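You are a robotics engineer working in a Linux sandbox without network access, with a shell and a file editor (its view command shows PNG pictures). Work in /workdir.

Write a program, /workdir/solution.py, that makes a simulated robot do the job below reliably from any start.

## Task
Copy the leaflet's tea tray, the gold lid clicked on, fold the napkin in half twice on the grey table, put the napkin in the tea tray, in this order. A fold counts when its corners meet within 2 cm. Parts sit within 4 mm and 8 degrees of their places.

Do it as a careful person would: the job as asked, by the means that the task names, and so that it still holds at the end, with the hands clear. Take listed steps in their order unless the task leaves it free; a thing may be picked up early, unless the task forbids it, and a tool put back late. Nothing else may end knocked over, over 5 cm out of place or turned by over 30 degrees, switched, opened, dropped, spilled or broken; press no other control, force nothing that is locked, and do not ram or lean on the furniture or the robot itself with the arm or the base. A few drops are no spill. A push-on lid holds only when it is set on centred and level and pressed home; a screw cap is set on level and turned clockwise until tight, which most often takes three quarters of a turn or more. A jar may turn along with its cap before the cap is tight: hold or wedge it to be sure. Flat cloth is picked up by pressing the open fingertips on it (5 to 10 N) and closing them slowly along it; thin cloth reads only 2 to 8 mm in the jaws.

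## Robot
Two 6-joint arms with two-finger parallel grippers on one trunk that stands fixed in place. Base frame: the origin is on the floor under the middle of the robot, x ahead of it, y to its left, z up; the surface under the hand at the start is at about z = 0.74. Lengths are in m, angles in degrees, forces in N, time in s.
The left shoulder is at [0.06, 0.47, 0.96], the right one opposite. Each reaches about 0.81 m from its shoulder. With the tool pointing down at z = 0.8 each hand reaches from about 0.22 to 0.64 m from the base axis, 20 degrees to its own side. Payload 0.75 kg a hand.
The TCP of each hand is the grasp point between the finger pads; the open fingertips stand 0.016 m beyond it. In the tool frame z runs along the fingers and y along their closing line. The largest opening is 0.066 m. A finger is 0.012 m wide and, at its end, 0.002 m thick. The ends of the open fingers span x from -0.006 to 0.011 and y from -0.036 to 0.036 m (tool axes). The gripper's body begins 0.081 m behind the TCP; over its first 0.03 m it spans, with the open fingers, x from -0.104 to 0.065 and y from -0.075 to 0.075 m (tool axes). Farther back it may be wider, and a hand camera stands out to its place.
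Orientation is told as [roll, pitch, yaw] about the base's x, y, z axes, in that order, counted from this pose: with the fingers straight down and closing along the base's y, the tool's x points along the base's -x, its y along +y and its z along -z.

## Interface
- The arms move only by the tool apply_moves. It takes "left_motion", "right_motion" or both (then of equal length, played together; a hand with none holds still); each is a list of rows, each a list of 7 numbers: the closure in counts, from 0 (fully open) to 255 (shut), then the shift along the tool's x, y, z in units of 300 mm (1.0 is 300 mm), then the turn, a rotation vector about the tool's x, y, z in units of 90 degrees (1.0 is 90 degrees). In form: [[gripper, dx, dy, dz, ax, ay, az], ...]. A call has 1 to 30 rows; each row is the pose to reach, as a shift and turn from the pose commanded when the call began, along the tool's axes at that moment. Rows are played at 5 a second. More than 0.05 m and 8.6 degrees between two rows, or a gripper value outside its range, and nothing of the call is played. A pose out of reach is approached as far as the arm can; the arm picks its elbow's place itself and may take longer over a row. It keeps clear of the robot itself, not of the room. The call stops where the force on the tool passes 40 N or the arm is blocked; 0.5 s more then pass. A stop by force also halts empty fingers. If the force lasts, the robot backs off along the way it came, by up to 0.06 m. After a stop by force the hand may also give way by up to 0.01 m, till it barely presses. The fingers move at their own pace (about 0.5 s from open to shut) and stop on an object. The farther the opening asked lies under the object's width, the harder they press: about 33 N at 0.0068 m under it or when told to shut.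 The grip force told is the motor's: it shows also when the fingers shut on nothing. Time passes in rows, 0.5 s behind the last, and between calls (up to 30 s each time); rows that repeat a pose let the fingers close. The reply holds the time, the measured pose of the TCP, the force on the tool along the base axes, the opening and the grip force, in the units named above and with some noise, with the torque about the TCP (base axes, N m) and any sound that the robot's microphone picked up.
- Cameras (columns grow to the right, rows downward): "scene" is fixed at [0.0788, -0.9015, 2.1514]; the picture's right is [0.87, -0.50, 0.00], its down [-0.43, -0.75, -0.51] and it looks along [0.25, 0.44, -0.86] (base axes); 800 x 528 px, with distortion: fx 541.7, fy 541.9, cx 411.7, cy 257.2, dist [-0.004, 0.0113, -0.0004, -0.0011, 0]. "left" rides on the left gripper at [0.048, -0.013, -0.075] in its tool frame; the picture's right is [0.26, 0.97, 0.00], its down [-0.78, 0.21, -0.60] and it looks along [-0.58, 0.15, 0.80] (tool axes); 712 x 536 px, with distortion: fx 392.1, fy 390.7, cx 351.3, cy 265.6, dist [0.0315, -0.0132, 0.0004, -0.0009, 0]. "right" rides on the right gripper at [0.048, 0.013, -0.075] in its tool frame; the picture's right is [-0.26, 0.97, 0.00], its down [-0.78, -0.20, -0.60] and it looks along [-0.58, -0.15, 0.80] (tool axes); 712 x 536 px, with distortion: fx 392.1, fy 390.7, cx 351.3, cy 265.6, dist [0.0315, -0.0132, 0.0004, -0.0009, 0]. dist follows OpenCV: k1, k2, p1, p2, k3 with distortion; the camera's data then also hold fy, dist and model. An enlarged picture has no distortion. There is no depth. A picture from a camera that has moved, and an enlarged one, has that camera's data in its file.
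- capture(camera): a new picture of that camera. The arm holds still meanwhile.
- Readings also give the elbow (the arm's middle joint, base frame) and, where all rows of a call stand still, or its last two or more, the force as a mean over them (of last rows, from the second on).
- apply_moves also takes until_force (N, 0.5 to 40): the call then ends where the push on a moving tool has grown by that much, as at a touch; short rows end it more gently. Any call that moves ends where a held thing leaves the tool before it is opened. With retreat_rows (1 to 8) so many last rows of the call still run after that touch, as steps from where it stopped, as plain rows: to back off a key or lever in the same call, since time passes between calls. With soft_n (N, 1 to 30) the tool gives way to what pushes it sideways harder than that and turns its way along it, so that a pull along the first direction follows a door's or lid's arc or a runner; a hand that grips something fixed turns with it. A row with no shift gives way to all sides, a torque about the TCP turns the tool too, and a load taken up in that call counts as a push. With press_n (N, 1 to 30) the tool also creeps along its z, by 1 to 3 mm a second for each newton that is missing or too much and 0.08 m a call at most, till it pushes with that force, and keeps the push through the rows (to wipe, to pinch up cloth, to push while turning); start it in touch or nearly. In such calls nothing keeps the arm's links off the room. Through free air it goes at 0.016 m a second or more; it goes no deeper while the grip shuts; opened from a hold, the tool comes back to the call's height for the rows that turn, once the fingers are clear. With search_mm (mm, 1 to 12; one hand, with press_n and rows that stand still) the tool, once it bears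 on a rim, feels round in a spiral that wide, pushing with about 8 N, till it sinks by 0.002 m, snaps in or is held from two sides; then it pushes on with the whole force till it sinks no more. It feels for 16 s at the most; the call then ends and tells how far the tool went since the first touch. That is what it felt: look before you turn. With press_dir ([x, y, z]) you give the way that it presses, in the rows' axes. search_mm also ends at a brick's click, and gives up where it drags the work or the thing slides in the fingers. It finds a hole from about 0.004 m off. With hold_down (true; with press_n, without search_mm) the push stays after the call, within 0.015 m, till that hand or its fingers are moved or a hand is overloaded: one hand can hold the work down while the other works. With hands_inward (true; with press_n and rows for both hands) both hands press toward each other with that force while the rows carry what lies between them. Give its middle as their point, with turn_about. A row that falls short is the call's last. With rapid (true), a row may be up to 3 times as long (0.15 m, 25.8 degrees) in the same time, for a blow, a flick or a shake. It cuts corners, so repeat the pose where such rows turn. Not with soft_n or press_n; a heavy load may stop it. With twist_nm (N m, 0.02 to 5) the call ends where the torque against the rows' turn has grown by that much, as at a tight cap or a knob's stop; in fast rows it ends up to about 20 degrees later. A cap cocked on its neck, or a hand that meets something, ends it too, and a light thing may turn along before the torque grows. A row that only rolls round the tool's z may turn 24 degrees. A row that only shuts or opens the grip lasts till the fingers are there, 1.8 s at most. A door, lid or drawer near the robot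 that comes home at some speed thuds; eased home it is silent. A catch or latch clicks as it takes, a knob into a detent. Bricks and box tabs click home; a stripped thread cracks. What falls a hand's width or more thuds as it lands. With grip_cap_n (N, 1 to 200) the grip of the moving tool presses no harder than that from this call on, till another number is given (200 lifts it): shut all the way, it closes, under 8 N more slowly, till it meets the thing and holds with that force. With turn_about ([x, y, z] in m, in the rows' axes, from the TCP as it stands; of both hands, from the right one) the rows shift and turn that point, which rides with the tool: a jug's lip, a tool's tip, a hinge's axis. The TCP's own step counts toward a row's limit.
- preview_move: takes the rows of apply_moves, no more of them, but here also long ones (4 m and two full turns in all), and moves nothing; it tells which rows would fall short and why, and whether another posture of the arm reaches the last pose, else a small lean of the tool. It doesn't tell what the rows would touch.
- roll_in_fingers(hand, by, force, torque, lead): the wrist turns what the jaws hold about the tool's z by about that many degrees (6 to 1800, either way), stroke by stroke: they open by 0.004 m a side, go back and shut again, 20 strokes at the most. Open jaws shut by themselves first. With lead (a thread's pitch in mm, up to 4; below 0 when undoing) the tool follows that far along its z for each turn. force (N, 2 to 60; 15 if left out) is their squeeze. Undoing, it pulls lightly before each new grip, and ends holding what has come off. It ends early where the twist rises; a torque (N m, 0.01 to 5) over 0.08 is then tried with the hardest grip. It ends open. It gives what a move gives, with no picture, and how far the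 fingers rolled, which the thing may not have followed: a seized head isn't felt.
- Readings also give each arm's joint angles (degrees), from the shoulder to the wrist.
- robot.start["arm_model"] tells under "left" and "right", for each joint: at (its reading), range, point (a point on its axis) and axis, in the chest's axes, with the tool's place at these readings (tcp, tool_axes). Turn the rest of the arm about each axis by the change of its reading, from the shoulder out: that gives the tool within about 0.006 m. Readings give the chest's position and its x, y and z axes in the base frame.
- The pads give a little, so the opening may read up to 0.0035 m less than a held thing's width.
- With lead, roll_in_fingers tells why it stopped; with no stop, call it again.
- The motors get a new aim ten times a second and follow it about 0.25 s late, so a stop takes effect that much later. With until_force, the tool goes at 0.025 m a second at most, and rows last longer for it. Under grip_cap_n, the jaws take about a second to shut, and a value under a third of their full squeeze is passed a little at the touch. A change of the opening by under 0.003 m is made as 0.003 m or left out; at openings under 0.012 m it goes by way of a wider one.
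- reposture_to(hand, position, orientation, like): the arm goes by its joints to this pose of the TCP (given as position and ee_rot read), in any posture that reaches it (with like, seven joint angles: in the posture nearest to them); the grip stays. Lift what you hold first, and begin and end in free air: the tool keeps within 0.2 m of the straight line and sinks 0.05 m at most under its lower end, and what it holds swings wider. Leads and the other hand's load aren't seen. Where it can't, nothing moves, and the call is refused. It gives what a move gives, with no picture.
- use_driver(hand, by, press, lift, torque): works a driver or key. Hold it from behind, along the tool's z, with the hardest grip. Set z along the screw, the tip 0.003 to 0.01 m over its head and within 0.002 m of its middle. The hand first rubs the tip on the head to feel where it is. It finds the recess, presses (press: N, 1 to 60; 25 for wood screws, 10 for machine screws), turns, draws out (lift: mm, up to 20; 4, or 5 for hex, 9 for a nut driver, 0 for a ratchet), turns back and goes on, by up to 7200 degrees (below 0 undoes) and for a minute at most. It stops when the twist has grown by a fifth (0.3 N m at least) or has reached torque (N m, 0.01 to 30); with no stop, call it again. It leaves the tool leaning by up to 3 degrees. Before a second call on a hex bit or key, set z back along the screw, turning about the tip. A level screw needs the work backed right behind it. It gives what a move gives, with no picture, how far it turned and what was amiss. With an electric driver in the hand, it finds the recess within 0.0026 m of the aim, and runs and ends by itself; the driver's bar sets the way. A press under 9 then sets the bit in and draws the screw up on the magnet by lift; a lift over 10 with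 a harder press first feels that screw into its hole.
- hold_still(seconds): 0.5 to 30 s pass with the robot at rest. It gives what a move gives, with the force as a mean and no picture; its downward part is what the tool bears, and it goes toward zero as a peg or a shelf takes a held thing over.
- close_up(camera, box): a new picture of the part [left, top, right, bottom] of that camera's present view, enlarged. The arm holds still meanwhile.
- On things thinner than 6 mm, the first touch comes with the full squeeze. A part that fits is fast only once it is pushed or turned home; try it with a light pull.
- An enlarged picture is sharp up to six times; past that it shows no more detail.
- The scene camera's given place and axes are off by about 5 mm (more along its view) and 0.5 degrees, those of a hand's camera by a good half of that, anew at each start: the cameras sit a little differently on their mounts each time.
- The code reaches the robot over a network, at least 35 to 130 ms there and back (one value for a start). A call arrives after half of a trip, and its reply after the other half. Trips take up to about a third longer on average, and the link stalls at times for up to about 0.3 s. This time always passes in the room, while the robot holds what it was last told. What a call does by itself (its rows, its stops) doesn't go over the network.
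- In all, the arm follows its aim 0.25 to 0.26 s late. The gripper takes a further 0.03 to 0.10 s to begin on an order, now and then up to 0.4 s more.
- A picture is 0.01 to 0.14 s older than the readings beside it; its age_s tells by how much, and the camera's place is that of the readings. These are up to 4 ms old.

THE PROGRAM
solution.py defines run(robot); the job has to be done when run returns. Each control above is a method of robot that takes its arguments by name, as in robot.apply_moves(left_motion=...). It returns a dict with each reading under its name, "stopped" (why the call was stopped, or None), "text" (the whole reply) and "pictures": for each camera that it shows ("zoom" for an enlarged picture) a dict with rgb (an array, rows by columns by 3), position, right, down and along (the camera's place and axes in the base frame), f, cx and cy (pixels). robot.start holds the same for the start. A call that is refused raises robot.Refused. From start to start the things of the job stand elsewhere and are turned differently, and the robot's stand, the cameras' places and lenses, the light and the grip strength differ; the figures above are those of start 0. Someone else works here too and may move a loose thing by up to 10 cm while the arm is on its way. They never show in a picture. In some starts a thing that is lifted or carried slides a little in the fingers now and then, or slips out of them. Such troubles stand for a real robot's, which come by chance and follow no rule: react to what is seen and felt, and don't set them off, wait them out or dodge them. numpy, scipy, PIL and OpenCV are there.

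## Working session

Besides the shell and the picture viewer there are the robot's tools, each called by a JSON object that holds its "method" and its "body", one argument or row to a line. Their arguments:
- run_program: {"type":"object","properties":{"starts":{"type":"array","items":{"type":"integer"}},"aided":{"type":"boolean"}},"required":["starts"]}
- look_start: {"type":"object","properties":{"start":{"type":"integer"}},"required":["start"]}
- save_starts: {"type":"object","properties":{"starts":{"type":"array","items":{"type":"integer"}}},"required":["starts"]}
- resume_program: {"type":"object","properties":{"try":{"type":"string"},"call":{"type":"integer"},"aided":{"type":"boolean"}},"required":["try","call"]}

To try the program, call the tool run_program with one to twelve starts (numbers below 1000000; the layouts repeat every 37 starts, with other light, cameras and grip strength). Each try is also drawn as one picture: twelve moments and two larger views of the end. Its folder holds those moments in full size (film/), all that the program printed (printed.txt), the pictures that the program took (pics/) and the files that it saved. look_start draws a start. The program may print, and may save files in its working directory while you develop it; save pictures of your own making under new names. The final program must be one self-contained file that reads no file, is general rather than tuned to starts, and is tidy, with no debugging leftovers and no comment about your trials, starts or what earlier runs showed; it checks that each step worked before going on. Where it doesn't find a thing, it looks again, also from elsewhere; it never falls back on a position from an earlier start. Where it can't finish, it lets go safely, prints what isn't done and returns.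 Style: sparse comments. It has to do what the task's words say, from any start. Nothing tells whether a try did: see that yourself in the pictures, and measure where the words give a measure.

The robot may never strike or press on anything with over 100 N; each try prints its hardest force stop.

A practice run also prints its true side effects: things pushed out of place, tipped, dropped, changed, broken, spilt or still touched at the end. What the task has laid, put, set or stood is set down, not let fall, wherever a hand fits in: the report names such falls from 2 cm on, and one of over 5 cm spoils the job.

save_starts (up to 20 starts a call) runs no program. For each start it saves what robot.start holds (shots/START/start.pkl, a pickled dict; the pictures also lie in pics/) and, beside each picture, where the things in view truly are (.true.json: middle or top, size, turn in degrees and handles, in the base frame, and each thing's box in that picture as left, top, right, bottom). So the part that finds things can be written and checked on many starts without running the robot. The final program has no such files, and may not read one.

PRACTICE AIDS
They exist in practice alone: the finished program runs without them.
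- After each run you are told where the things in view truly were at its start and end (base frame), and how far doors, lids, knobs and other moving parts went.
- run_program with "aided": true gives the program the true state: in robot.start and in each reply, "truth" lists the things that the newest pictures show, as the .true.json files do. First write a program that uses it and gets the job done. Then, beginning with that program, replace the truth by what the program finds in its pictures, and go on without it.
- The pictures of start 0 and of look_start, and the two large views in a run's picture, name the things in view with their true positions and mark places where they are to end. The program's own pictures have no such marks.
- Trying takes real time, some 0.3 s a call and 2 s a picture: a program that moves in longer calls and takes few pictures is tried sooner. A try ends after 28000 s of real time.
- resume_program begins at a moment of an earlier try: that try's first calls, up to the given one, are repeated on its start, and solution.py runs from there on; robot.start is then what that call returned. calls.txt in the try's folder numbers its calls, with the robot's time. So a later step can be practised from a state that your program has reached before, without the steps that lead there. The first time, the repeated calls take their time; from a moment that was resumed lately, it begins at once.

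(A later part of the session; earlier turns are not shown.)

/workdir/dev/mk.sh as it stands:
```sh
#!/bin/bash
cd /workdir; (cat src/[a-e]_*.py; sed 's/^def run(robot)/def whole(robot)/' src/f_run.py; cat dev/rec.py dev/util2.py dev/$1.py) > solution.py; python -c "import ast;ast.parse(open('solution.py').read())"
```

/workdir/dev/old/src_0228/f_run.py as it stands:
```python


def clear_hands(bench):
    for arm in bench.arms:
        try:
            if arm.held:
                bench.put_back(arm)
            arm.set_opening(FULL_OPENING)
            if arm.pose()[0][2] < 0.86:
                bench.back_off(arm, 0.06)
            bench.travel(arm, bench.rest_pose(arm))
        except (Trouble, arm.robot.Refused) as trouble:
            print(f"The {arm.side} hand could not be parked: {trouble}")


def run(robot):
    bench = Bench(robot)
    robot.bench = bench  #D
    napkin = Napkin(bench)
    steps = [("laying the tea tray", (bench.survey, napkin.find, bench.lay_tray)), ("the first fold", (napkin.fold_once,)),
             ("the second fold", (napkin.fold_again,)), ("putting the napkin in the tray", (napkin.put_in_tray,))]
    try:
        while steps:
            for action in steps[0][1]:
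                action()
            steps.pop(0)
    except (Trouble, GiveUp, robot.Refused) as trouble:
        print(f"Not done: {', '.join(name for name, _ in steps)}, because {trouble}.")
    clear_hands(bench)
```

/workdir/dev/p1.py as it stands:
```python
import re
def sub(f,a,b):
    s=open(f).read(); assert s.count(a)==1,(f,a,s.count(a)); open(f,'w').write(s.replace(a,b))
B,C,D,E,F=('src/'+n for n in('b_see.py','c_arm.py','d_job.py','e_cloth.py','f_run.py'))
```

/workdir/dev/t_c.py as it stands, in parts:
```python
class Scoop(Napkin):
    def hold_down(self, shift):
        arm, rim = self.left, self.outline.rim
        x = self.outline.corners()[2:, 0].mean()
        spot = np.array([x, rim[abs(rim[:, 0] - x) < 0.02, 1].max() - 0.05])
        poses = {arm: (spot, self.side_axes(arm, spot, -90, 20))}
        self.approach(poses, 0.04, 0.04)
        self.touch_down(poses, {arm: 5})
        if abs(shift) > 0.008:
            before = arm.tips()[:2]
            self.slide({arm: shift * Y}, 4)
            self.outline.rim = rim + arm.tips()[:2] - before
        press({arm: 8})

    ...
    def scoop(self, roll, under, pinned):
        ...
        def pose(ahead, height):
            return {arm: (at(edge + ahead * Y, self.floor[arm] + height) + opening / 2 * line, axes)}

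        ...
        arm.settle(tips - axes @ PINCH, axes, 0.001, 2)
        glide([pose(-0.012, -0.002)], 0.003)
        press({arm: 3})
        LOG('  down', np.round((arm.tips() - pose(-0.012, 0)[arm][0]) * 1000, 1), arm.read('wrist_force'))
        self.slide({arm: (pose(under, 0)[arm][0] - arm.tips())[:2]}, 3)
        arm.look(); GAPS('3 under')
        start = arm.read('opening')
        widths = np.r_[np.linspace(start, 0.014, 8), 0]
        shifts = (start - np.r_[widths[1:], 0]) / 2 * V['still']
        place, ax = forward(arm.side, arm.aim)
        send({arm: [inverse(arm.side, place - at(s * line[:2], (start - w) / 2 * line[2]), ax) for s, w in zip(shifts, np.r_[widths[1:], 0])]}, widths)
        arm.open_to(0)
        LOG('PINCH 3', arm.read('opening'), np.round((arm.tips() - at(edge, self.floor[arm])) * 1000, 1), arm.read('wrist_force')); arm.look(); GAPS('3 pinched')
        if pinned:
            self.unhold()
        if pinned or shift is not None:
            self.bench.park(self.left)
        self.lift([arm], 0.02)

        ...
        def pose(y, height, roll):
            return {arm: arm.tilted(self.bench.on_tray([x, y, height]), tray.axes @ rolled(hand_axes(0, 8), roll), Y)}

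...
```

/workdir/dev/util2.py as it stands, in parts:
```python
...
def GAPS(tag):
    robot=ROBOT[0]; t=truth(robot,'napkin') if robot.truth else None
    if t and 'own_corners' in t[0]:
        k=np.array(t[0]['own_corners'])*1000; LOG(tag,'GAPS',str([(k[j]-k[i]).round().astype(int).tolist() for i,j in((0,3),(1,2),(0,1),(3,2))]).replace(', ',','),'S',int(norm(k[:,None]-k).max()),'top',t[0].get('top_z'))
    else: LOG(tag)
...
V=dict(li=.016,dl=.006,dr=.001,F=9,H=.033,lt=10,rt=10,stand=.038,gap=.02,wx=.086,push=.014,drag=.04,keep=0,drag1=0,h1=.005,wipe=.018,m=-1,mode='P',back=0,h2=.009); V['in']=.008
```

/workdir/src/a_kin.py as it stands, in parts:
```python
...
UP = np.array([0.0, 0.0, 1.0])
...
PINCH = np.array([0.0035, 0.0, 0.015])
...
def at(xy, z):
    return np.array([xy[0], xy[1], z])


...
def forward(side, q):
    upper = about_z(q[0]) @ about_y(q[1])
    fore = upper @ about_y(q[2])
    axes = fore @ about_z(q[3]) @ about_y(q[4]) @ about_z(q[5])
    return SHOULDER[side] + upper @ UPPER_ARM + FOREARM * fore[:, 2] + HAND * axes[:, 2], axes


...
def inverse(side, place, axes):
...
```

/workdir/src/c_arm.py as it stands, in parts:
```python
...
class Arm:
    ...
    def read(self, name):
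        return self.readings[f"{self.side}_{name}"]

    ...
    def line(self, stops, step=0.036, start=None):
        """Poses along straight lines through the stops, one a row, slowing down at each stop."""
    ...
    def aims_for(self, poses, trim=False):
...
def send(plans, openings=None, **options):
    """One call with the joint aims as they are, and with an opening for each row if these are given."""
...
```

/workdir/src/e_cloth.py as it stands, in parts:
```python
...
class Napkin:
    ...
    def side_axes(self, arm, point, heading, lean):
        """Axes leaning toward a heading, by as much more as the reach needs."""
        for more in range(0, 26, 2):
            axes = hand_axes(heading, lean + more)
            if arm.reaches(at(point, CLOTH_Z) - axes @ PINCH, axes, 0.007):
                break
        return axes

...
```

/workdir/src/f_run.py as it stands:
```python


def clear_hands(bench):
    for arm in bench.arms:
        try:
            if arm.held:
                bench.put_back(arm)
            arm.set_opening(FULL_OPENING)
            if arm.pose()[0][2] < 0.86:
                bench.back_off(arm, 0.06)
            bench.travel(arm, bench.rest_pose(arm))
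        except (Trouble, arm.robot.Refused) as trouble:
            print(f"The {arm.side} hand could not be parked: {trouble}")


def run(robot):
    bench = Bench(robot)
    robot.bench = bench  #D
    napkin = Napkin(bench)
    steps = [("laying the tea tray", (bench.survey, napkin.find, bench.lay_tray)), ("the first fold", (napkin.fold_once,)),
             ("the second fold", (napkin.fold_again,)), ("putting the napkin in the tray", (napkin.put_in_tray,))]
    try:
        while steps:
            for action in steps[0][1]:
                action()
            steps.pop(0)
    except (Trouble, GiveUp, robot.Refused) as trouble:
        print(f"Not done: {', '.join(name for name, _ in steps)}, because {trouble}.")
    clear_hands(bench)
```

```bash
cd /workdir; K=2 python dev/m5.py 49 t_c 2>&1 | sed -n '/TRIAL/,/HELD/p' | head -30; grep -n "def go" -A32 dev/mock.py | head -70
```

```text
[81 195] TRIAL (52, 0.005, 0)
[87 205]   slide [[2.6, 33.2]]
[88 207]   slide [[-0.6, 3.6]]
[89 208]   slide [[-0.1, 0.0]]
[91 212] 3 start
[93 215]   edge3 None
[97 221]   down [-3.2 -6.9  2.2] [0, 0, 0]
[98 222]   slide [[6.9, 30.2]]
[99 224]   slide [[-2.2, 0.8]]
[100 225]   slide [[-1.1, 0.9]]
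[101 225] 3 under
[102 227] PINCH 3 0.002 [-4.3  7.   7.9] [0, 0, 0]
[103 227] 3 pinched
[106 232] HELD 0.002
[113 246] TRIAL (34, 0.015, 1)
[119 257]   slide [[2.8, 72.7]]
[120 260]   slide [[-0.8, 3.8]]
[121 261]   slide [[-0.5, 0.4]]
[122 262] 3 start
[124 265]   edge3 None
[128 271]   down [-3.5 -3.9  2.2] [0, 0, 0]
[129 272]   slide [[6.8, 34.8]]
HANDGAP 130 13
[130 274]   slide [[-1.5, 3.4]]
HANDGAP 131 11
[131 275]   slide [[-0.4, 0.5]]
[132 275] 3 under
HANDGAP 133 10
[133 277] PINCH 3 0.002 [-2.  21.7  6.2] [0, 0, 0]
[134 277] 3 pinched
28:    def go(s,h,pose):
29-        if s.arm[h].span(*pose)>.6065: print('MOCK out of reach',h,s.n)
30-        a=inverse(h,*pose); sag,band=joint_slack(s.q[h]); s.q[h]=np.clip(s.q[h],a-sag-band,a-sag+band); s.cmd[h]=pose
31-        if s.held[h]:
32-            P,loc=s.held[h]; P[1:]=compose(s.tool(h),loc); dz=s.floor(P)-P[1][2]
33-            if dz>0: p,R=forward(h,s.q[h]); s.q[h]=inverse(h,p+dz*UP,R); P[1:]=compose(s.tool(h),loc)
34-        t=s.tool(h); pts=t[0]+hand_points(s.op[h])@t[1].T
35-        if pts[:,2].min()<.741:
36-            p,R=forward(h,s.q[h]); s.q[h]=inverse(h,p+(.741-pts[:,2].min())*UP,R); t=s.tool(h); pts=t[0]+hand_points(s.op[h])@t[1].T
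37-            if hand_points(s.op[h])[np.argmin(pts[:,2]),2]<.014: print('MOCK table hit',h,s.n)
38-        for P in s.parts:
39-            if not(s.held[h] and s.held[h][0] is P) and P[0].depth(P[1],P[2][:,2],pts).max()>.0015: print('MOCK hit',P[0].name,h,s.n)
40-    def drop(s,h):
41-        P=s.held[h][0]; s.held[h]=None; P[2]=axes_about(P[2][:,2]*(abs(P[2][2,2])>.9)*[0,0,1]+P[2][:,2]*[1,1,0]*(abs(P[2][2,2])<=.9)) if 0 else P[2]; P[1][2]=s.floor(P)
42-    def grip(s,h,g):
43-        want=.066*(1-g/255); t=s.tool(h)
44-        if s.held[h]:
45-            if want>s.op[h]+.002: s.drop(h); s.op[h]=want
46-            return
47-        for w in np.arange(s.op[h],want,-.0005):
48-            pts=t[0]+np.array([(.003,w/2*sg,z) for sg in(1,-1) for z in np.arange(0,.0151,.001)])@t[1].T
49-            for P in s.parts:
50-                if P[0].depth(P[1],P[2][:,2],pts).max()>0:
51-                    loc=relative(t,(P[1],P[2])); c=relative(t,(P[1]+P[2][:,2]*P[0].height/2,P[2]))[0][1]; loc[0][1]-=c; s.held[h]=(P,loc); s.op[h]=w-2*abs(c); return
52-        s.op[h]=want
53-    def apply_moves(s,**kw):
54-        s.n+=1; stop=None
55-        for h in s.q:
56-            rows=kw.get(h+'_motion')
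57-            if rows is None: continue
58-            assert 1<=len(rows)<=30; base=s.cmd[h]; last=base
59-            for r in rows:
60-                assert len(r)==7 and all(type(x) in(float,int) for x in r),r
```

```bash
cd /workdir; python - <<'E'
exec(open('dev/p1.py').read())
f='dev/t_c.py'
sub(f,"""        shifts = (start - np.r_[widths[1:], 0]) / 2 * V['still']
        place, ax = forward(arm.side, arm.aim)
        send({arm: [inverse(arm.side, place - at(s * line[:2], (start - w) / 2 * line[2]), ax) for s, w in zip(shifts, np.r_[widths[1:], 0])]}, widths)
""","""        place, ax = arm.pose()
        send({arm: arm.aims_for([(place - (start - w) / 2 * line - 0.003 * UP, ax) for w in np.r_[widths[1:-1], 0.005, 0.004]])}, widths)
""")
sub(f,"self.side_axes(arm, spot, -90, 20)","self.side_axes(arm, spot, -90, 36)")
sub(f,".max() - 0.05]",".max() - 0.045]")
E
K=2 Q=1 python dev/m5.py 49 t_c 2>&1 | tail -24; dev/mk.sh t_c
```

```text
[101 225] 3 under
[102 227] PINCH 3 0.002 [-3.5 -0.2  7.7] [0, 0, 0]
[103 227] 3 pinched
[106 232] HELD 0.002
[106 232] 3 before
[113 246] FOLD 2
[113 246] TRIAL (34, 0.015, 1)
[122 262] 3 start
[132 275] 3 under
[133 277] PINCH 3 0.002 [ 2.2 18.7  7.8] [0, 0, 0]
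[134 277] 3 pinched
[139 288] HELD 0.002
[139 288] 3 before
[146 303] FOLD 2
[146 303] TRIAL (43, 0.025, 1)
[155 318] 3 start
[165 332] 3 under
[166 334] PINCH 3 0.002 [-0.9 25.1  7.1] [0, 0, 0]
[167 334] 3 pinched
[173 347] HELD 0.002
[173 347] 3 before
[175 353] 3 laid
[179 362] IN TRAY
real 25 sim 362 calls 179 
```

{"method": "run_program", "body": {
  "starts": [12,49,86,123,160,197,234,271,308,345,382,419],
  "aided": true
}}

```text
start 12: the program ran to its end; ended at 370 s after 194 calls; force stops 0; side effects: none; picture: runs/055_start12/film.png
truly, at the start (base frame, m): small tea cup middle [0.302, 0.528, 0.767], turned -171.0 degrees; small tea cup middle [0.642, 0.343, 0.767], turned 64.0 degrees; honey pot middle [0.728, 0.306, 0.777], turned -121.0 degrees; honey pot lid middle [0.284, 0.393, 0.754], turned 155.0 degrees; tea caddy middle [0.428, 0.483, 0.773], turned 168.0 degrees; tea strainer middle [0.464, 0.576, 0.754], turned -94.0 degrees; caddy lid middle [0.5, 0.399, 0.748], turned -68.0 degrees; napkin middle [0.458, 0.088, 0.74], its own corners [[0.283, 0.267, 0.741], [0.283, -0.077, 0.741], [0.624, -0.084, 0.741], [0.625, 0.26, 0.741]], 100% lying open; grey table top [0.585, 0.06, 0.74], turned -90.0 degrees; tea tray top [0.396, -0.285, 0.746], turned -90.0 degrees; tea tray middle [0.44, -0.285, 0.749], turned -90.0 degrees
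truly, at the end (base frame, m): small tea cup middle [0.302, 0.528, 0.767], turned -171.0 degrees; small tea cup middle [0.642, 0.343, 0.767], turned 64.0 degrees; honey pot middle [0.728, 0.306, 0.777], turned -121.0 degrees; honey pot lid middle [0.284, 0.393, 0.754], turned 155.0 degrees; tea caddy middle [0.428, 0.483, 0.773], turned 168.0 degrees; tea strainer middle [0.464, 0.576, 0.754], turned -94.0 degrees; caddy lid middle [0.5, 0.399, 0.748], turned -68.0 degrees; napkin middle [0.394, -0.304, 0.749], its own corners [[0.309, -0.224, 0.748], [0.317, -0.222, 0.747], [0.312, -0.214, 0.748], [0.332, -0.219, 0.749]], 28% lying open; grey table top [0.585, 0.06, 0.74], turned -90.0 degrees; tea tray top [0.396, -0.285, 0.746], turned -90.0 degrees; tea tray middle [0.44, -0.285, 0.749], turned -90.0 degrees

start 49: the program ran to its end; ended at 371 s after 193 calls; force stops 1, the hardest at 40 N; side effects: none; picture: runs/055_start49/film.png
truly, at the start (base frame, m): small tea cup middle [0.302, 0.528, 0.767], turned -171.0 degrees; small tea cup middle [0.642, 0.343, 0.767], turned 64.0 degrees; honey pot middle [0.728, 0.306, 0.777], turned -121.0 degrees; honey pot lid middle [0.284, 0.393, 0.754], turned 155.0 degrees; tea caddy middle [0.428, 0.483, 0.773], turned 168.0 degrees; tea strainer middle [0.464, 0.576, 0.754], turned -94.0 degrees; caddy lid middle [0.5, 0.399, 0.748], turned -68.0 degrees; napkin middle [0.458, 0.088, 0.74], its own corners [[0.283, 0.267, 0.741], [0.283, -0.077, 0.741], [0.624, -0.084, 0.741], [0.625, 0.26, 0.741]], 100% lying open; grey table top [0.585, 0.06, 0.74], turned -90.0 degrees; tea tray top [0.396, -0.285, 0.746], turned -90.0 degrees; tea tray middle [0.44, -0.285, 0.749], turned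 -90.0 degrees
truly, at the end (base frame, m): small tea cup middle [0.302, 0.528, 0.767], turned -171.0 degrees; small tea cup middle [0.642, 0.343, 0.767], turned 64.0 degrees; honey pot middle [0.728, 0.306, 0.777], turned -121.0 degrees; honey pot lid middle [0.284, 0.393, 0.754], turned 155.0 degrees; tea caddy middle [0.428, 0.483, 0.773], turned 168.0 degrees; tea strainer middle [0.464, 0.576, 0.754], turned -94.0 degrees; caddy lid middle [0.5, 0.399, 0.748], turned -68.0 degrees; napkin middle [0.399, -0.308, 0.749], its own corners [[0.319, -0.236, 0.749], [0.315, -0.216, 0.747], [0.319, -0.214, 0.747], [0.342, -0.228, 0.749]], 29% lying open; grey table top [0.585, 0.06, 0.74], turned -90.0 degrees; tea tray top [0.396, -0.285, 0.746], turned -90.0 degrees; tea tray middle [0.44, -0.285, 0.749], turned -90.0 degrees; tea tray leaflet middle [0.783, -0.22, 0.873], turned -79.0 degrees

start 86: the program ran to its end; ended at 383 s after 194 calls; force stops 0; side effects: none; picture: runs/055_start86/film.png
truly, at the start (base frame, m): small tea cup middle [0.302, 0.528, 0.767], turned -171.0 degrees; small tea cup middle [0.642, 0.343, 0.767], turned 64.0 degrees; honey pot middle [0.728, 0.306, 0.777], turned -121.0 degrees; honey pot lid middle [0.284, 0.393, 0.754], turned 155.0 degrees; tea caddy middle [0.428, 0.484, 0.773], turned 168.0 degrees; tea strainer middle [0.464, 0.576, 0.754], turned -94.0 degrees; caddy lid middle [0.5, 0.4, 0.748], turned -68.0 degrees; napkin middle [0.458, 0.088, 0.74], its own corners [[0.283, 0.267, 0.741], [0.283, -0.076, 0.741], [0.624, -0.083, 0.741], [0.624, 0.26, 0.741]], 100% lying open; grey table top [0.585, 0.06, 0.74], turned -90.0 degrees; tea tray top [0.397, -0.285, 0.746], turned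 -90.0 degrees; tea tray middle [0.44, -0.285, 0.749], turned -90.0 degrees
truly, at the end (base frame, m): small tea cup middle [0.302, 0.528, 0.767], turned -171.0 degrees; small tea cup middle [0.642, 0.343, 0.767], turned 64.0 degrees; honey pot middle [0.728, 0.306, 0.777], turned -121.0 degrees; honey pot lid middle [0.284, 0.393, 0.754], turned 155.0 degrees; tea caddy middle [0.428, 0.484, 0.773], turned 168.0 degrees; tea strainer middle [0.464, 0.576, 0.754], turned -94.0 degrees; caddy lid middle [0.5, 0.4, 0.748], turned -68.0 degrees; napkin middle [0.397, -0.318, 0.752], its own corners [[0.323, -0.236, 0.749], [0.326, -0.231, 0.747], [0.315, -0.227, 0.747], [0.326, -0.236, 0.749]], 26% lying open; grey table top [0.585, 0.06, 0.74], turned -90.0 degrees; tea tray top [0.396, -0.285, 0.746], turned -90.0 degrees; tea tray middle [0.44, -0.285, 0.749], turned -90.0 degrees; tea tray leaflet middle [0.783, -0.22, 0.873], turned -79.0 degrees

start 123: the program ran to its end; ended at 354 s after 193 calls; force stops 1, the hardest at 40 N; side effects: none; picture: runs/055_start123/film.png
truly, at the start (base frame, m): small tea cup middle [0.302, 0.528, 0.767], turned -171.0 degrees; small tea cup middle [0.642, 0.343, 0.767], turned 64.0 degrees; honey pot middle [0.728, 0.306, 0.777], turned -121.0 degrees; honey pot lid middle [0.284, 0.393, 0.754], turned 155.0 degrees; tea caddy middle [0.428, 0.483, 0.773], turned 168.0 degrees; tea strainer middle [0.464, 0.576, 0.754], turned -94.0 degrees; caddy lid middle [0.5, 0.399, 0.748], turned -68.0 degrees; napkin middle [0.458, 0.088, 0.74], its own corners [[0.283, 0.267, 0.741], [0.283, -0.077, 0.741], [0.624, -0.084, 0.741], [0.625, 0.26, 0.741]], 100% lying open; grey table top [0.585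, 0.06, 0.74], turned -90.0 degrees; tea tray top [0.396, -0.285, 0.746], turned -90.0 degrees; tea tray middle [0.44, -0.285, 0.749], turned -90.0 degrees
truly, at the end (base frame, m): small tea cup middle [0.302, 0.528, 0.767], turned -171.0 degrees; small tea cup middle [0.642, 0.343, 0.767], turned 64.0 degrees; honey pot middle [0.728, 0.306, 0.777], turned -121.0 degrees; honey pot lid middle [0.284, 0.393, 0.754], turned 155.0 degrees; tea caddy middle [0.428, 0.483, 0.773], turned 168.0 degrees; tea strainer middle [0.464, 0.576, 0.754], turned -94.0 degrees; caddy lid middle [0.5, 0.399, 0.748], turned -68.0 degrees; napkin middle [0.397, -0.316, 0.751], its own corners [[0.325, -0.225, 0.749], [0.332, -0.233, 0.747], [0.319, -0.222, 0.747], [0.329, -0.23, 0.748]], 27% lying open; grey table top [0.585, 0.06, 0.74], turned -90.0 degrees; tea tray top [0.396, -0.285, 0.746], turned -90.0 degrees; tea tray middle [0.44, -0.285, 0.749], turned -90.0 degrees; tea tray leaflet middle [0.783, -0.22, 0.873], turned -79.0 degrees

start 160: the program ran to its end; ended at 367 s after 193 calls; force stops 1, the hardest at 40 N; side effects: none; picture: runs/055_start160/film.png
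truly, at the start (base frame, m): small tea cup middle [0.302, 0.528, 0.767], turned -171.0 degrees; small tea cup middle [0.642, 0.343, 0.767], turned 64.0 degrees; honey pot middle [0.728, 0.306, 0.777], turned -121.0 degrees; honey pot lid middle [0.284, 0.393, 0.754], turned 155.0 degrees; tea caddy middle [0.428, 0.484, 0.773], turned 168.0 degrees; tea strainer middle [0.464, 0.576, 0.754], turned -94.0 degrees; caddy lid middle [0.5, 0.4, 0.748], turned -68.0 degrees; napkin middle [0.458, 0.088, 0.74], its own corners [[0.283, 0.267, 0.741], [0.283, -0.076, 0.741], [0.624, -0.083, 0.741], [0.624, 0.26, 0.741]], 100% lying open; grey table top [0.585, 0.06, 0.74], turned -90.0 degrees; tea tray top [0.397, -0.285, 0.746], turned -90.0 degrees; tea tray middle [0.44, -0.285, 0.749], turned -90.0 degrees
truly, at the end (base frame, m): small tea cup middle [0.302, 0.528, 0.767], turned -171.0 degrees; small tea cup middle [0.642, 0.343, 0.767], turned 64.0 degrees; honey pot middle [0.728, 0.306, 0.777], turned -121.0 degrees; honey pot lid middle [0.284, 0.393, 0.754], turned 155.0 degrees; tea caddy middle [0.428, 0.484, 0.773], turned 168.0 degrees; tea strainer middle [0.464, 0.576, 0.754], turned -94.0 degrees; caddy lid middle [0.5, 0.4, 0.748], turned -68.0 degrees; napkin middle [0.383, 0.021, 0.744], its own corners [[0.303, 0.106, 0.741], [0.309, 0.103, 0.741], [0.315, 0.122, 0.741], [0.326, 0.114, 0.742]], 28% lying open; grey table top [0.585, 0.06, 0.74], turned -90.0 degrees; tea tray top [0.397, -0.285, 0.746], turned -90.0 degrees; tea tray middle [0.44, -0.285, 0.749], turned -90.0 degrees

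start 197: the program ran to its end; ended at 365 s after 192 calls; force stops 0; side effects: none; picture: runs/055_start197/film.png
truly, at the start (base frame, m): small tea cup middle [0.302, 0.528, 0.767], turned -171.0 degrees; small tea cup middle [0.642, 0.343, 0.767], turned 64.0 degrees; honey pot middle [0.728, 0.306, 0.777], turned -121.0 degrees; honey pot lid middle [0.284, 0.393, 0.754], turned 155.0 degrees; tea caddy middle [0.428, 0.484, 0.773], turned 168.0 degrees; tea strainer middle [0.464, 0.576, 0.754], turned -94.0 degrees; caddy lid middle [0.5, 0.4, 0.748], turned -68.0 degrees; napkin middle [0.458, 0.088, 0.74], its own corners [[0.283, 0.267, 0.741], [0.283, -0.076, 0.741], [0.624, -0.083, 0.741], [0.624, 0.26, 0.741]], 100% lying open; grey table top [0.585, 0.06, 0.74], turned -90.0 degrees; tea tray top [0.397, -0.285, 0.746], turned -90.0 degrees; tea tray middle [0.44, -0.285, 0.749], turned -90.0 degrees
truly, at the end (base frame, m): small tea cup middle [0.302, 0.528, 0.767], turned -171.0 degrees; small tea cup middle [0.642, 0.343, 0.767], turned 64.0 degrees; honey pot middle [0.728, 0.306, 0.777], turned -121.0 degrees; honey pot lid middle [0.284, 0.393, 0.754], turned 155.0 degrees; tea caddy middle [0.428, 0.484, 0.773], turned 168.0 degrees; tea strainer middle [0.464, 0.576, 0.754], turned -94.0 degrees; caddy lid middle [0.5, 0.4, 0.748], turned -68.0 degrees; napkin middle [0.39, -0.296, 0.75], its own corners [[0.299, -0.226, 0.748], [0.303, -0.218, 0.747], [0.302, -0.209, 0.748], [0.318, -0.222, 0.749]], 28% lying open; grey table top [0.585, 0.06, 0.74], turned -90.0 degrees; tea tray top [0.396, -0.285, 0.746], turned -90.0 degrees; tea tray middle [0.44, -0.285, 0.749], turned -90.0 degrees; tea tray leaflet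 middle [0.783, -0.22, 0.873], turned -79.0 degrees

start 234: the program ran to its end; ended at 346 s after 190 calls; force stops 0; side effects: none; picture: runs/055_start234/film.png
truly, at the start (base frame, m): small tea cup middle [0.302, 0.528, 0.767], turned -171.0 degrees; small tea cup middle [0.642, 0.343, 0.767], turned 64.0 degrees; honey pot middle [0.728, 0.306, 0.777], turned -121.0 degrees; honey pot lid middle [0.284, 0.393, 0.754], turned 155.0 degrees; tea caddy middle [0.428, 0.483, 0.773], turned 168.0 degrees; tea strainer middle [0.464, 0.576, 0.754], turned -94.0 degrees; caddy lid middle [0.5, 0.399, 0.748], turned -68.0 degrees; napkin middle [0.458, 0.088, 0.74], its own corners [[0.283, 0.267, 0.741], [0.283, -0.077, 0.741], [0.624, -0.084, 0.741], [0.625, 0.26, 0.741]], 100% lying open; grey table top [0.585, 0.06, 0.74], turned -90.0 degrees; tea tray top [0.396, -0.285, 0.746], turned -90.0 degrees; tea tray middle [0.44, -0.285, 0.749], turned -90.0 degrees
truly, at the end (base frame, m): small tea cup middle [0.302, 0.528, 0.767], turned -171.0 degrees; small tea cup middle [0.642, 0.343, 0.767], turned 64.0 degrees; honey pot middle [0.728, 0.306, 0.777], turned -121.0 degrees; honey pot lid middle [0.284, 0.393, 0.754], turned 155.0 degrees; tea caddy middle [0.428, 0.483, 0.773], turned 168.0 degrees; caddy lid middle [0.5, 0.399, 0.748], turned -68.0 degrees; napkin middle [0.398, -0.3, 0.749], its own corners [[0.312, -0.227, 0.748], [0.307, -0.217, 0.747], [0.31, -0.215, 0.747], [0.333, -0.224, 0.749]], 28% lying open; grey table top [0.585, 0.06, 0.74], turned -90.0 degrees; tea tray top [0.396, -0.285, 0.746], turned -90.0 degrees; tea tray middle [0.44, -0.285, 0.749], turned -90.0 degrees; tea tray leaflet middle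 [0.783, -0.22, 0.873], turned -79.0 degrees

start 271: the program ran to its end; ended at 385 s after 205 calls; force stops 1, the hardest at 40 N; side effects: none; picture: runs/055_start271/film.png
truly, at the start (base frame, m): small tea cup middle [0.302, 0.528, 0.767], turned -171.0 degrees; small tea cup middle [0.642, 0.343, 0.767], turned 64.0 degrees; honey pot middle [0.728, 0.306, 0.777], turned -121.0 degrees; honey pot lid middle [0.284, 0.393, 0.754], turned 155.0 degrees; tea caddy middle [0.428, 0.483, 0.773], turned 168.0 degrees; tea strainer middle [0.464, 0.576, 0.754], turned -94.0 degrees; caddy lid middle [0.5, 0.399, 0.748], turned -68.0 degrees; napkin middle [0.458, 0.088, 0.74], its own corners [[0.283, 0.267, 0.741], [0.283, -0.077, 0.741], [0.624, -0.084, 0.741], [0.625, 0.26, 0.741]], 100% lying open; grey table top [0.585, 0.06, 0.74], turned -90.0 degrees; tea tray top [0.396, -0.285, 0.746], turned -90.0 degrees; tea tray middle [0.44, -0.285, 0.749], turned -90.0 degrees
truly, at the end (base frame, m): small tea cup middle [0.302, 0.528, 0.767], turned -171.0 degrees; small tea cup middle [0.642, 0.343, 0.767], turned 64.0 degrees; honey pot middle [0.728, 0.306, 0.777], turned -121.0 degrees; honey pot lid middle [0.284, 0.393, 0.754], turned 155.0 degrees; tea caddy middle [0.428, 0.483, 0.773], turned 168.0 degrees; tea strainer middle [0.464, 0.576, 0.754], turned -94.0 degrees; caddy lid middle [0.5, 0.399, 0.748], turned -68.0 degrees; napkin middle [0.385, 0.024, 0.744], its own corners [[0.284, 0.104, 0.741], [0.316, 0.102, 0.741], [0.317, 0.104, 0.741], [0.301, 0.108, 0.741]], 28% lying open; grey table top [0.585, 0.06, 0.74], turned -90.0 degrees; tea tray top [0.396, -0.285, 0.746], turned -90.0 degrees; tea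 tray middle [0.44, -0.285, 0.749], turned -90.0 degrees

start 308: the program ran to its end; ended at 196 s after 104 calls; force stops 0; side effects: tea napkin is still touched; picture: runs/055_start308/film.png
truly, at the start (base frame, m): small tea cup middle [0.302, 0.528, 0.767], turned -171.0 degrees; small tea cup middle [0.642, 0.343, 0.767], turned 64.0 degrees; honey pot middle [0.728, 0.306, 0.777], turned -121.0 degrees; tea caddy middle [0.428, 0.483, 0.773], turned 168.0 degrees; tea strainer middle [0.464, 0.576, 0.754], turned -94.0 degrees; caddy lid middle [0.5, 0.399, 0.748], turned -68.0 degrees; napkin middle [0.458, 0.088, 0.74], its own corners [[0.283, 0.267, 0.741], [0.283, -0.077, 0.741], [0.624, -0.084, 0.741], [0.625, 0.26, 0.741]], 100% lying open; grey table top [0.585, 0.06, 0.74], turned -90.0 degrees; tea tray top [0.396, -0.285, 0.746], turned -90.0 degrees
truly, at the end (base frame, m): small tea cup middle [0.302, 0.528, 0.767], turned -171.0 degrees; small tea cup middle [0.642, 0.343, 0.767], turned 64.0 degrees; honey pot middle [0.728, 0.306, 0.777], turned -121.0 degrees; honey pot lid middle [0.284, 0.393, 0.754], turned 155.0 degrees; tea caddy middle [0.428, 0.483, 0.773], turned 168.0 degrees; tea strainer middle [0.464, 0.576, 0.754], turned -94.0 degrees; caddy lid middle [0.5, 0.399, 0.748], turned -68.0 degrees; napkin middle [0.395, 0.08, 0.744], its own corners [[0.315, 0.171, 0.742], [0.321, 0.162, 0.741], [0.322, 0.171, 0.741], [0.339, 0.172, 0.742]], 27% lying open; grey table top [0.585, 0.06, 0.74], turned -90.0 degrees; tea tray top [0.396, -0.285, 0.746], turned -90.0 degrees; tea tray middle [0.44, -0.285, 0.749], turned -90.0 degrees; tea tray leaflet middle [0.783, -0.22, 0.873], turned -79.0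 degrees
^^^^^^^^^^^^^^^^^^^^^^^^^^^^^^^^^^^^^^^^^^^^^^^^^^^^^^^^^^^^^^^^^^^^^^^^^^^^^^^^^^^^^^^^^^^^^^^^
  File "solution.py", line 723, in send
    reply = arm.note(arm.robot.apply_moves(**rows, **options))
                     ~~~~~~~~~~~~~~~~~~~~~^^^^^^^^^^^^^^^^^^^
  File "solution.py", line 1836, in f
    r=getattr(s.r,name)(**kw); s.add(name,kw,r)
    return self._answer()
           ~~~~~~~~~~~~^^
Refused: row 1 steps farther than a row can; nothing moved

start 345: the program ran to its end; ended at 430 s after 225 calls; force stops 0; side effects: none; picture: runs/055_start345/film.png
truly, at the start (base frame, m): small tea cup middle [0.302, 0.528, 0.767], turned -171.0 degrees; small tea cup middle [0.642, 0.343, 0.767], turned 64.0 degrees; honey pot middle [0.728, 0.306, 0.777], turned -121.0 degrees; honey pot lid middle [0.284, 0.393, 0.754], turned 155.0 degrees; tea caddy middle [0.428, 0.483, 0.773], turned 168.0 degrees; tea strainer middle [0.464, 0.576, 0.754], turned -94.0 degrees; caddy lid middle [0.5, 0.399, 0.748], turned -68.0 degrees; napkin middle [0.458, 0.088, 0.74], its own corners [[0.283, 0.267, 0.741], [0.283, -0.077, 0.741], [0.624, -0.084, 0.741], [0.625, 0.26, 0.741]], 100% lying open; grey table top [0.585, 0.06, 0.74], turned -90.0 degrees; tea tray top [0.396, -0.285, 0.746], turned -90.0 degrees
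truly, at the end (base frame, m): small tea cup middle [0.302, 0.528, 0.767], turned -171.0 degrees; small tea cup middle [0.642, 0.343, 0.767], turned 64.0 degrees; honey pot middle [0.728, 0.306, 0.777], turned -121.0 degrees; tea caddy middle [0.428, 0.483, 0.773], turned 168.0 degrees; tea strainer middle [0.464, 0.576, 0.754], turned -94.0 degrees; caddy lid middle [0.5, 0.399, 0.748], turned -68.0 degrees; napkin middle [0.396, -0.294, 0.75], its own corners [[0.297, -0.218, 0.747], [0.318, -0.22, 0.747], [0.317, -0.213, 0.747], [0.314, -0.211, 0.748]], 28% lying open; grey table top [0.585, 0.06, 0.74], turned -90.0 degrees; tea tray top [0.396, -0.285, 0.746], turned -90.0 degrees; tea tray middle [0.44, -0.285, 0.749], turned -90.0 degrees; tea tray leaflet middle [0.783, -0.22, 0.873], turned -79.0 degrees

start 382: the program ran to its end; ended at 345 s after 188 calls; force stops 1, the hardest at 40 N; side effects: none; picture: runs/055_start382/film.png
truly, at the start (base frame, m): small tea cup middle [0.302, 0.528, 0.767], turned -171.0 degrees; small tea cup middle [0.642, 0.343, 0.767], turned 64.0 degrees; honey pot middle [0.728, 0.306, 0.777], turned -121.0 degrees; honey pot lid middle [0.284, 0.393, 0.754], turned 155.0 degrees; tea caddy middle [0.428, 0.483, 0.773], turned 168.0 degrees; tea strainer middle [0.464, 0.576, 0.754], turned -94.0 degrees; caddy lid middle [0.5, 0.399, 0.748], turned -68.0 degrees; napkin middle [0.458, 0.088, 0.74], its own corners [[0.283, 0.267, 0.741], [0.283, -0.077, 0.741], [0.624, -0.084, 0.741], [0.625, 0.26, 0.741]], 100% lying open; grey table top [0.585, 0.06, 0.74], turned -90.0 degrees; tea tray top [0.396, -0.285, 0.746], turned -90.0 degrees; tea tray middle [0.44, -0.285, 0.749], turned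 -90.0 degrees
truly, at the end (base frame, m): small tea cup middle [0.302, 0.528, 0.767], turned -171.0 degrees; small tea cup middle [0.642, 0.343, 0.767], turned 64.0 degrees; honey pot middle [0.728, 0.306, 0.777], turned -121.0 degrees; honey pot lid middle [0.284, 0.393, 0.754], turned 155.0 degrees; tea caddy middle [0.428, 0.483, 0.773], turned 168.0 degrees; tea strainer middle [0.464, 0.576, 0.754], turned -94.0 degrees; caddy lid middle [0.5, 0.399, 0.748], turned -68.0 degrees; napkin middle [0.39, 0.057, 0.745], its own corners [[0.32, 0.15, 0.743], [0.335, 0.149, 0.741], [0.321, 0.159, 0.741], [0.337, 0.154, 0.743]], 28% lying open; grey table top [0.585, 0.06, 0.74], turned -90.0 degrees; tea tray top [0.396, -0.285, 0.746], turned -90.0 degrees; tea tray middle [0.44, -0.285, 0.749], turned -90.0 degrees

start 419: the program ran to its end; ended at 359 s after 188 calls; force stops 0; side effects: none; picture: runs/055_start419/film.png
truly, at the start (base frame, m): small tea cup middle [0.302, 0.528, 0.767], turned -171.0 degrees; small tea cup middle [0.642, 0.343, 0.767], turned 64.0 degrees; honey pot middle [0.728, 0.306, 0.777], turned -121.0 degrees; honey pot lid middle [0.284, 0.393, 0.754], turned 155.0 degrees; tea caddy middle [0.428, 0.483, 0.773], turned 168.0 degrees; tea strainer middle [0.464, 0.576, 0.754], turned -94.0 degrees; caddy lid middle [0.5, 0.399, 0.748], turned -68.0 degrees; napkin middle [0.458, 0.088, 0.74], its own corners [[0.283, 0.267, 0.741], [0.283, -0.077, 0.741], [0.624, -0.084, 0.741], [0.625, 0.26, 0.741]], 100% lying open; grey table top [0.585, 0.06, 0.74], turned -90.0 degrees; tea tray top [0.396, -0.285, 0.746], turned -90.0 degrees; tea tray middle [0.44, -0.285, 0.749], turned -90.0 degrees
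truly, at the end (base frame, m): small tea cup middle [0.302, 0.528, 0.767], turned -171.0 degrees; small tea cup middle [0.642, 0.343, 0.767], turned 64.0 degrees; honey pot middle [0.728, 0.306, 0.777], turned -121.0 degrees; honey pot lid middle [0.284, 0.393, 0.754], turned 155.0 degrees; tea caddy middle [0.428, 0.483, 0.773], turned 168.0 degrees; tea strainer middle [0.464, 0.576, 0.754], turned -94.0 degrees; caddy lid middle [0.5, 0.399, 0.748], turned -68.0 degrees; napkin middle [0.398, -0.307, 0.751], its own corners [[0.315, -0.225, 0.749], [0.323, -0.226, 0.747], [0.312, -0.218, 0.747], [0.328, -0.228, 0.749]], 27% lying open; grey table top [0.585, 0.06, 0.74], turned -90.0 degrees; tea tray top [0.396, -0.285, 0.746], turned -90.0 degrees; tea tray middle [0.44, -0.285, 0.749], turned -90.0 degrees; tea tray leaflet middle [0.783, -0.22, 0.873], turned -79.0 degrees
```

```bash
cd /workdir; cat > dev/e55.py <<'E'
import glob,re,sys,numpy as np
rows=[]
for run in sys.argv[1:]:
  for d in sorted(glob.glob(f'/workdir/runs/{run}_start*'),key=lambda s:int(s.split('start')[-1])):
    T=open(d+'/log.txt').read(); parts=re.split(r'TRIAL ',T)
    g=lambda t,tag:[np.array(eval(m))[:,:2] for m in re.findall(tag+r' GAPS (\[\[.*?\]\])',t)]
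    S=lambda t,tag:re.findall(tag+r' GAPS \[\[.*?\]\] S (\d+)',t)
    f=lambda G:'%d,%d %d,%d h%d,%d'%(*G[0],*G[1],*G[3])
    prev=(g(parts[0],'FOLD 2') or [None])[-1]; ps=(S(parts[0],'FOLD 2') or ['-'])[-1]
    for i,p in enumerate(parts[1:]):
        name=p.split('\n')[0]; after=g(p,'(?:FOLD 2|IN TRAY)'); b=g(p,'3 before'); s=S(p,'(?:FOLD 2|IN TRAY)')
        op=re.findall(r'(?:PINCH 3|HELD) ([\d.]+)',p); call=re.findall(r'\[(\d+) \d+\] 3 under',p)
        rows.append((name,i,d.split('/')[-1].replace('start',''),call,f(prev) if prev is not None else '','S'+ps,'->',f(b[0]) if b else '','->',f(after[-1]) if after else '','S'+(s[-1] if s else '-'),[round(float(o)*1000,1) for o in op],re.findall(r'edge3 (\S+)',p),'ERR' if 'Traceback' in p else '', 'STOP' if 'STOPPED' in p else ''))
        if after: prev=after[-1]; ps=s[-1]
    if len(parts)==1: print(d,T[-200:])
for r in sorted(rows): print(*[str(x).replace("'",'').replace(', ',',') for x in r])
E
python dev/e55.py 055
```

```text
(34,0.005,0) 0 055_12 [105] 22,1 -5,11 h-18,-1 S22 -> 22,5 -6,9 h-19,2 -> 23,5 -6,9 h-20,2 S23 [4.9,3.8] [-3.8]  
(34,0.005,0) 2 055_160 [183] 21,9 5,19 h-11,8 S22 -> 23,8 6,19 h-11,8 -> 23,8 6,19 h-11,8 S24 [0.0,0.0] [None]  
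(34,0.005,1) 0 055_123 [102] 5,-5 -25,13 h-9,0 S28 -> 3,-6 -29,12 h-12,3 -> 4,-5 -28,12 h-11,4 S30 [3.4,2.4] [-4.2]  
(34,0.005,1) 1 055_419 [135] 11,-4 -11,9 h-17,5 S17 -> 11,-4 -11,9 h-17,5 -> 11,-4 -12,9 h-17,7 S18 [2.9,2.4] [-10.2]  
(34,0.005,1) 2 055_271 [189] 16,5 1,2 h16,-4 S32 -> 17,4 1,2 h16,-4 -> 17,4 1,2 h16,-4 S33 [0.0,0.0] [None]  
(34,0.015,1) 0 055_234 [101] 18,-3 5,8 h-26,1 S31 -> 17,0 4,8 h-24,5 -> 18,0 4,8 h-24,6 S28 [7.2,2.6] [7.0]  
(34,0.015,1) 1 055_86 [142] 4,1 -12,6 h-11,3 S13 -> 3,1 -11,6 h-12,3 -> 3,1 -11,6 h-11,4 S12 [5.4,2.4] [-1.8]  
(34,0.015,1) 2 055_382 [172] 16,5 -14,9 h-15,4 S16 -> 17,4 -14,10 h-16,5 -> 17,4 -14,10 h-16,5 S17 [0.0,0.0] [None]  
(34,0.025,1) 0 055_345 [125] 15,4 -1,13 h3,-2 S22 -> 15,5 -1,11 h2,-2 -> 14,5 -1,11 h3,-2 S19 [3.1,2.5] [-5.4]  
(34,0.025,1) 1 055_197 [137] 18,-1 0,10 h-15,4 S18 -> 15,0 -1,9 h-16,10 -> 15,0 -2,10 h-15,11 S18 [5.0,2.5] [-5.0]  
(34,0.025,1) 2 055_49 [176] 22,6 5,11 h-24,10 S29 -> 22,8 5,9 h-26,10 -> 23,8 4,2 h-23,14 S29 [3.3,2.4] [0.2]  STOP
(43,0.005,0) 0 055_49 [105] 22,2 6,12 h-23,1 S31 -> 22,6 5,11 h-24,7 -> 22,5 5,12 h-24,8 S29 [3.7,2.6] [3.0]  
(43,0.005,0) 1 055_345 [168] 14,5 -1,11 h3,-2 S19 -> 16,6 -1,10 h3,-2 -> 16,6 -1,11 h3,-1 S20 [6.2,2.6] [-7.8]  
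(43,0.005,0) 2 055_197 [177] 15,0 -2,10 h-15,11 S18 -> 18,4 -3,9 h-17,12 -> 19,4 -1,9 h-16,13 S20 [4.7,2.5] [3.4]  
(43,0.005,1) 0 055_160 [109] 20,4 3,21 h-11,0 S25 -> 18,3 3,20 h-11,5 -> 18,4 4,20 h-11,5 S21 [5.0,2.2] [-4.6]  
(43,0.005,1) 1 055_12 [140] 23,5 -6,9 h-20,2 S23 -> 22,4 -6,9 h-20,3 -> 22,4 -6,9 h-20,3 S22 [3.8,2.3] [1.0]  
(43,0.015,1) 0 055_271 [103] 15,0 2,3 h15,-9 S31 -> 14,3 1,3 h16,-5 -> 14,3 1,2 h16,-5 S30 [4.2,2.2] [-14.2]  
(43,0.015,1) 1 055_123 [138] 4,-5 -28,12 h-11,4 S30 -> 4,-5 -28,12 h-11,5 -> 4,-5 -28,12 h-11,5 S30 [4.3,2.2] [-8.2]  
(43,0.015,1) 2 055_419 [172] 11,-4 -12,9 h-17,7 S18 -> 11,-3 -12,8 h-18,7 -> 13,-3 -11,8 h-16,10 S18 [4.1,2.2] [-9.4]  
(43,0.025,1) 0 055_382 [100] 9,-5 -15,8 h-15,2 S17 -> 12,6 -15,8 h-15,3 -> 14,7 -15,8 h-16,4 S17 [8.4,8.4] [-13.4]  STOP
(43,0.025,1) 1 055_234 [136] 18,0 4,8 h-24,6 S28 -> 19,2 3,8 h-25,7 -> 18,1 4,7 h-24,8 S28 [4.1,2.4] [0.6]  
(43,0.025,1) 2 055_86 [176] 3,1 -11,6 h-11,4 S12 -> 2,1 -11,6 h-12,6 -> 3,0 -11,4 h-11,9 S14 [3.4,2.4] [0.6]  
(52,0.005,0) 0 055_86 [107] 2,-8 -12,6 h-10,3 S13 -> 4,1 -11,5 h-11,2 -> 4,1 -12,6 h-11,3 S13 [3.7,2.7] [-5.4]  
(52,0.005,0) 1 055_382 [138] 14,7 -15,8 h-16,4 S17 -> 16,5 -14,9 h-15,4 -> 16,5 -14,9 h-15,4 S16 [0.0,0.0] [None]  
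(52,0.005,0) 2 055_234 [175] 18,1 4,7 h-24,8 S28 -> 20,3 3,6 h-25,7 -> 21,3 3,2 h-23,9 S27 [4.1,2.6] [-0.6]  
(52,0.005,1) 0 055_197 [103] 18,-3 0,10 h-16,3 S18 -> 17,-2 -1,10 h-15,4 -> 18,-1 0,10 h-15,4 S18 [4.3,2.5] [-9.0]  
(52,0.005,1) 1 055_49 [140] 22,5 5,12 h-24,8 S29 -> 22,7 5,11 h-24,8 -> 22,6 5,11 h-24,10 S29 [4.6,3.5] [2.6]  
(52,0.005,1) 2 055_345 [209] 16,6 -1,11 h3,-1 S20 -> 16,6 0,10 h3,-1 -> 17,7 -1,7 h3,-2 S21 [4.1,3.0] [-9.0]  
(52,0.015,1) 0 055_308 [103] 24,1 0,9 h-17,0 S24 ->  ->  S- [] [-2.6] ERR 
(52,0.015,1) 1 055_160 [146] 18,4 4,20 h-11,5 S21 -> 21,9 5,19 h-11,7 -> 21,9 5,19 h-11,8 S22 [9.4,9.4] [-7.0]  STOP
(52,0.015,1) 2 055_12 [176] 22,4 -6,9 h-20,3 S22 -> 22,6 -6,9 h-20,3 -> 23,5 -5,8 h-20,5 S23 [8.4,2.3] [-1.8]  
(52,0.025,1) 0 055_419 [99] 9,-5 -10,9 h-17,1 S17 -> 8,-5 -11,9 h-16,4 -> 11,-4 -11,9 h-17,5 S17 [2.7,2.2] [-8.2]  
(52,0.025,1) 1 055_271 [146] 14,3 1,2 h16,-5 S30 -> 16,5 1,1 h16,-5 -> 16,5 1,2 h16,-4 S32 [5.0,2.5] [None]  STOP
(52,0.025,1) 2 055_123 [176] 4,-5 -28,12 h-11,5 S30 -> 4,-4 -28,12 h-11,6 -> 4,-5 -13,11 h-10,8 S17 [3.1,2.5] [-2.2]  STOP
```

```bash
cd /workdir; cat > dev/e56.py <<'E'
import glob,re,sys,numpy as np
for run in sys.argv[1:]:
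  for d in sorted(glob.glob(f'/workdir/runs/{run}_start*'),key=lambda s:int(s.split('start')[-1])):
    T=open(d+'/log.txt').read().split('TRIAL')[0]
    g=lambda tag:[np.array(eval(m))[:,:2] for m in re.findall(tag+r' GAPS (\[\[.*?\]\])',T)]
    if not g('FOLD 2'): continue
    G=g('FOLD 2')[0]; F=g('FOLD 1')[-1]; P=g('2 pinched')[-1]
    S=re.findall(r'FOLD 2 GAPS \[\[.*?\]\] S (\d+)',T)[0]
    n=re.findall(r'notch \[(.*?)\] (\[.*?\]) (\[\[.*\]\])',T)[-1]
    print(d.split('/')[-1].replace('start','').ljust(8),'dl',re.findall(r'DL (\S+)',T)[0],'sk',re.findall(r'skew (\S+)',T)[-1],'F1 %d,%d %d,%d'%(*F[0],*F[1]),'P %d,%d %d,%d'%(*P[0],*P[1]),'pr',re.findall(r'pressed (\[\[.*\]\])',T)[0].replace(' ',''),n[2].replace(' ',''),[round(o*1000,1) for o in eval(n[1])],'| %d,%d %d,%d h%d,%d'%(*G[0],*G[1],*G[3]),'S',S,'x%d'%len(g('2 pinched')))
E
python dev/e56.py 052 053 054 055; grep -h "STOPPED" runs/055_*/log.txt | cut -c1-150; grep -B8 "Traceback" runs/055_start308/log.txt | cut -c1-150
```

```text
[173 318]    call 173 STOPPED stopped in row 6 (right hand): the force on the tool passed its limit at 40 N (the readings are from after the stop); th
[69 149]    call 69 STOPPED stopped in row 7 (left hand): the held thing left the tool; the commanded pose is now the measured one
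[143 281]    call 143 STOPPED stopped in row 5 (right hand): the force on the tool passed its limit at 40 N (the readings are from after the stop); th
[143 273]    call 143 STOPPED stopped in row 6 (right hand): the force on the tool passed its limit at 40 N (the readings are from after the stop); th
[77 156]    call 77 STOPPED stopped in row 5 (left hand): the held thing left the tool; the commanded pose is now the measured one
[97 191]    call 97 STOPPED stopped in row 5 (right hand): the force on the tool passed its limit at 40 N (the readings are from after the stop); the 
[173 334]    call 173 STOPPED stopped in row 6 (right hand): the force on the tool passed its limit at 40 N (the readings are from after the stop); th
[89 177]   slide [[1.7, 1.4]]
[91 180] 3 start GAPS [[24,1,0],[1,9,0],[6,-9,-1],[-17,-1,-1]] S 24 top 0.766
[93 183]   edge3 -2.6
[98 190]   down [3.2 0.  2.3] [-1.7, -3.0, 9.5]
[99 191]   slide [[-3.2, 27.0]]
[100 193]   slide [[-13.9, 14.9]]
[101 194]   slide [[-16.7, 8.6]]
[103 195] 3 under GAPS [[24,1,0],[1,9,0],[6,-9,-1],[-17,-1,-1]] S 24 top 0.766
[104 195] Traceback (most recent call last):Traceback (most recent call last):
  File "/workdir/dev/e56.py", line 10, in <module>
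    print(d.split('/')[-1].replace('start','').ljust(8),'dl',re.findall(r'DL (\S+)',T)[0],'sk',re.findall(r'skew (\S+)',T)[-1],'F1 %d,%d %d,%d'%(*F[0],*F[1]),'P %d,%d %d,%d'%(*P[0],*P[1]),'pr',re.findall(r'pressed (\[\[.*\]\])',T)[0].replace(' ',''),n[2].replace(' ',''),[round(o*1000,1) for o in eval(n[1])],'| %d,%d %d,%d h%d,%d'%(*G[0],*G[1],*G[3]),'S',S,'x%d'%len(g('2 pinched')))
                                                             ~~~~~~~~~~~~~~~~~~~~~~~~~^^^
IndexError: list index out of range
```

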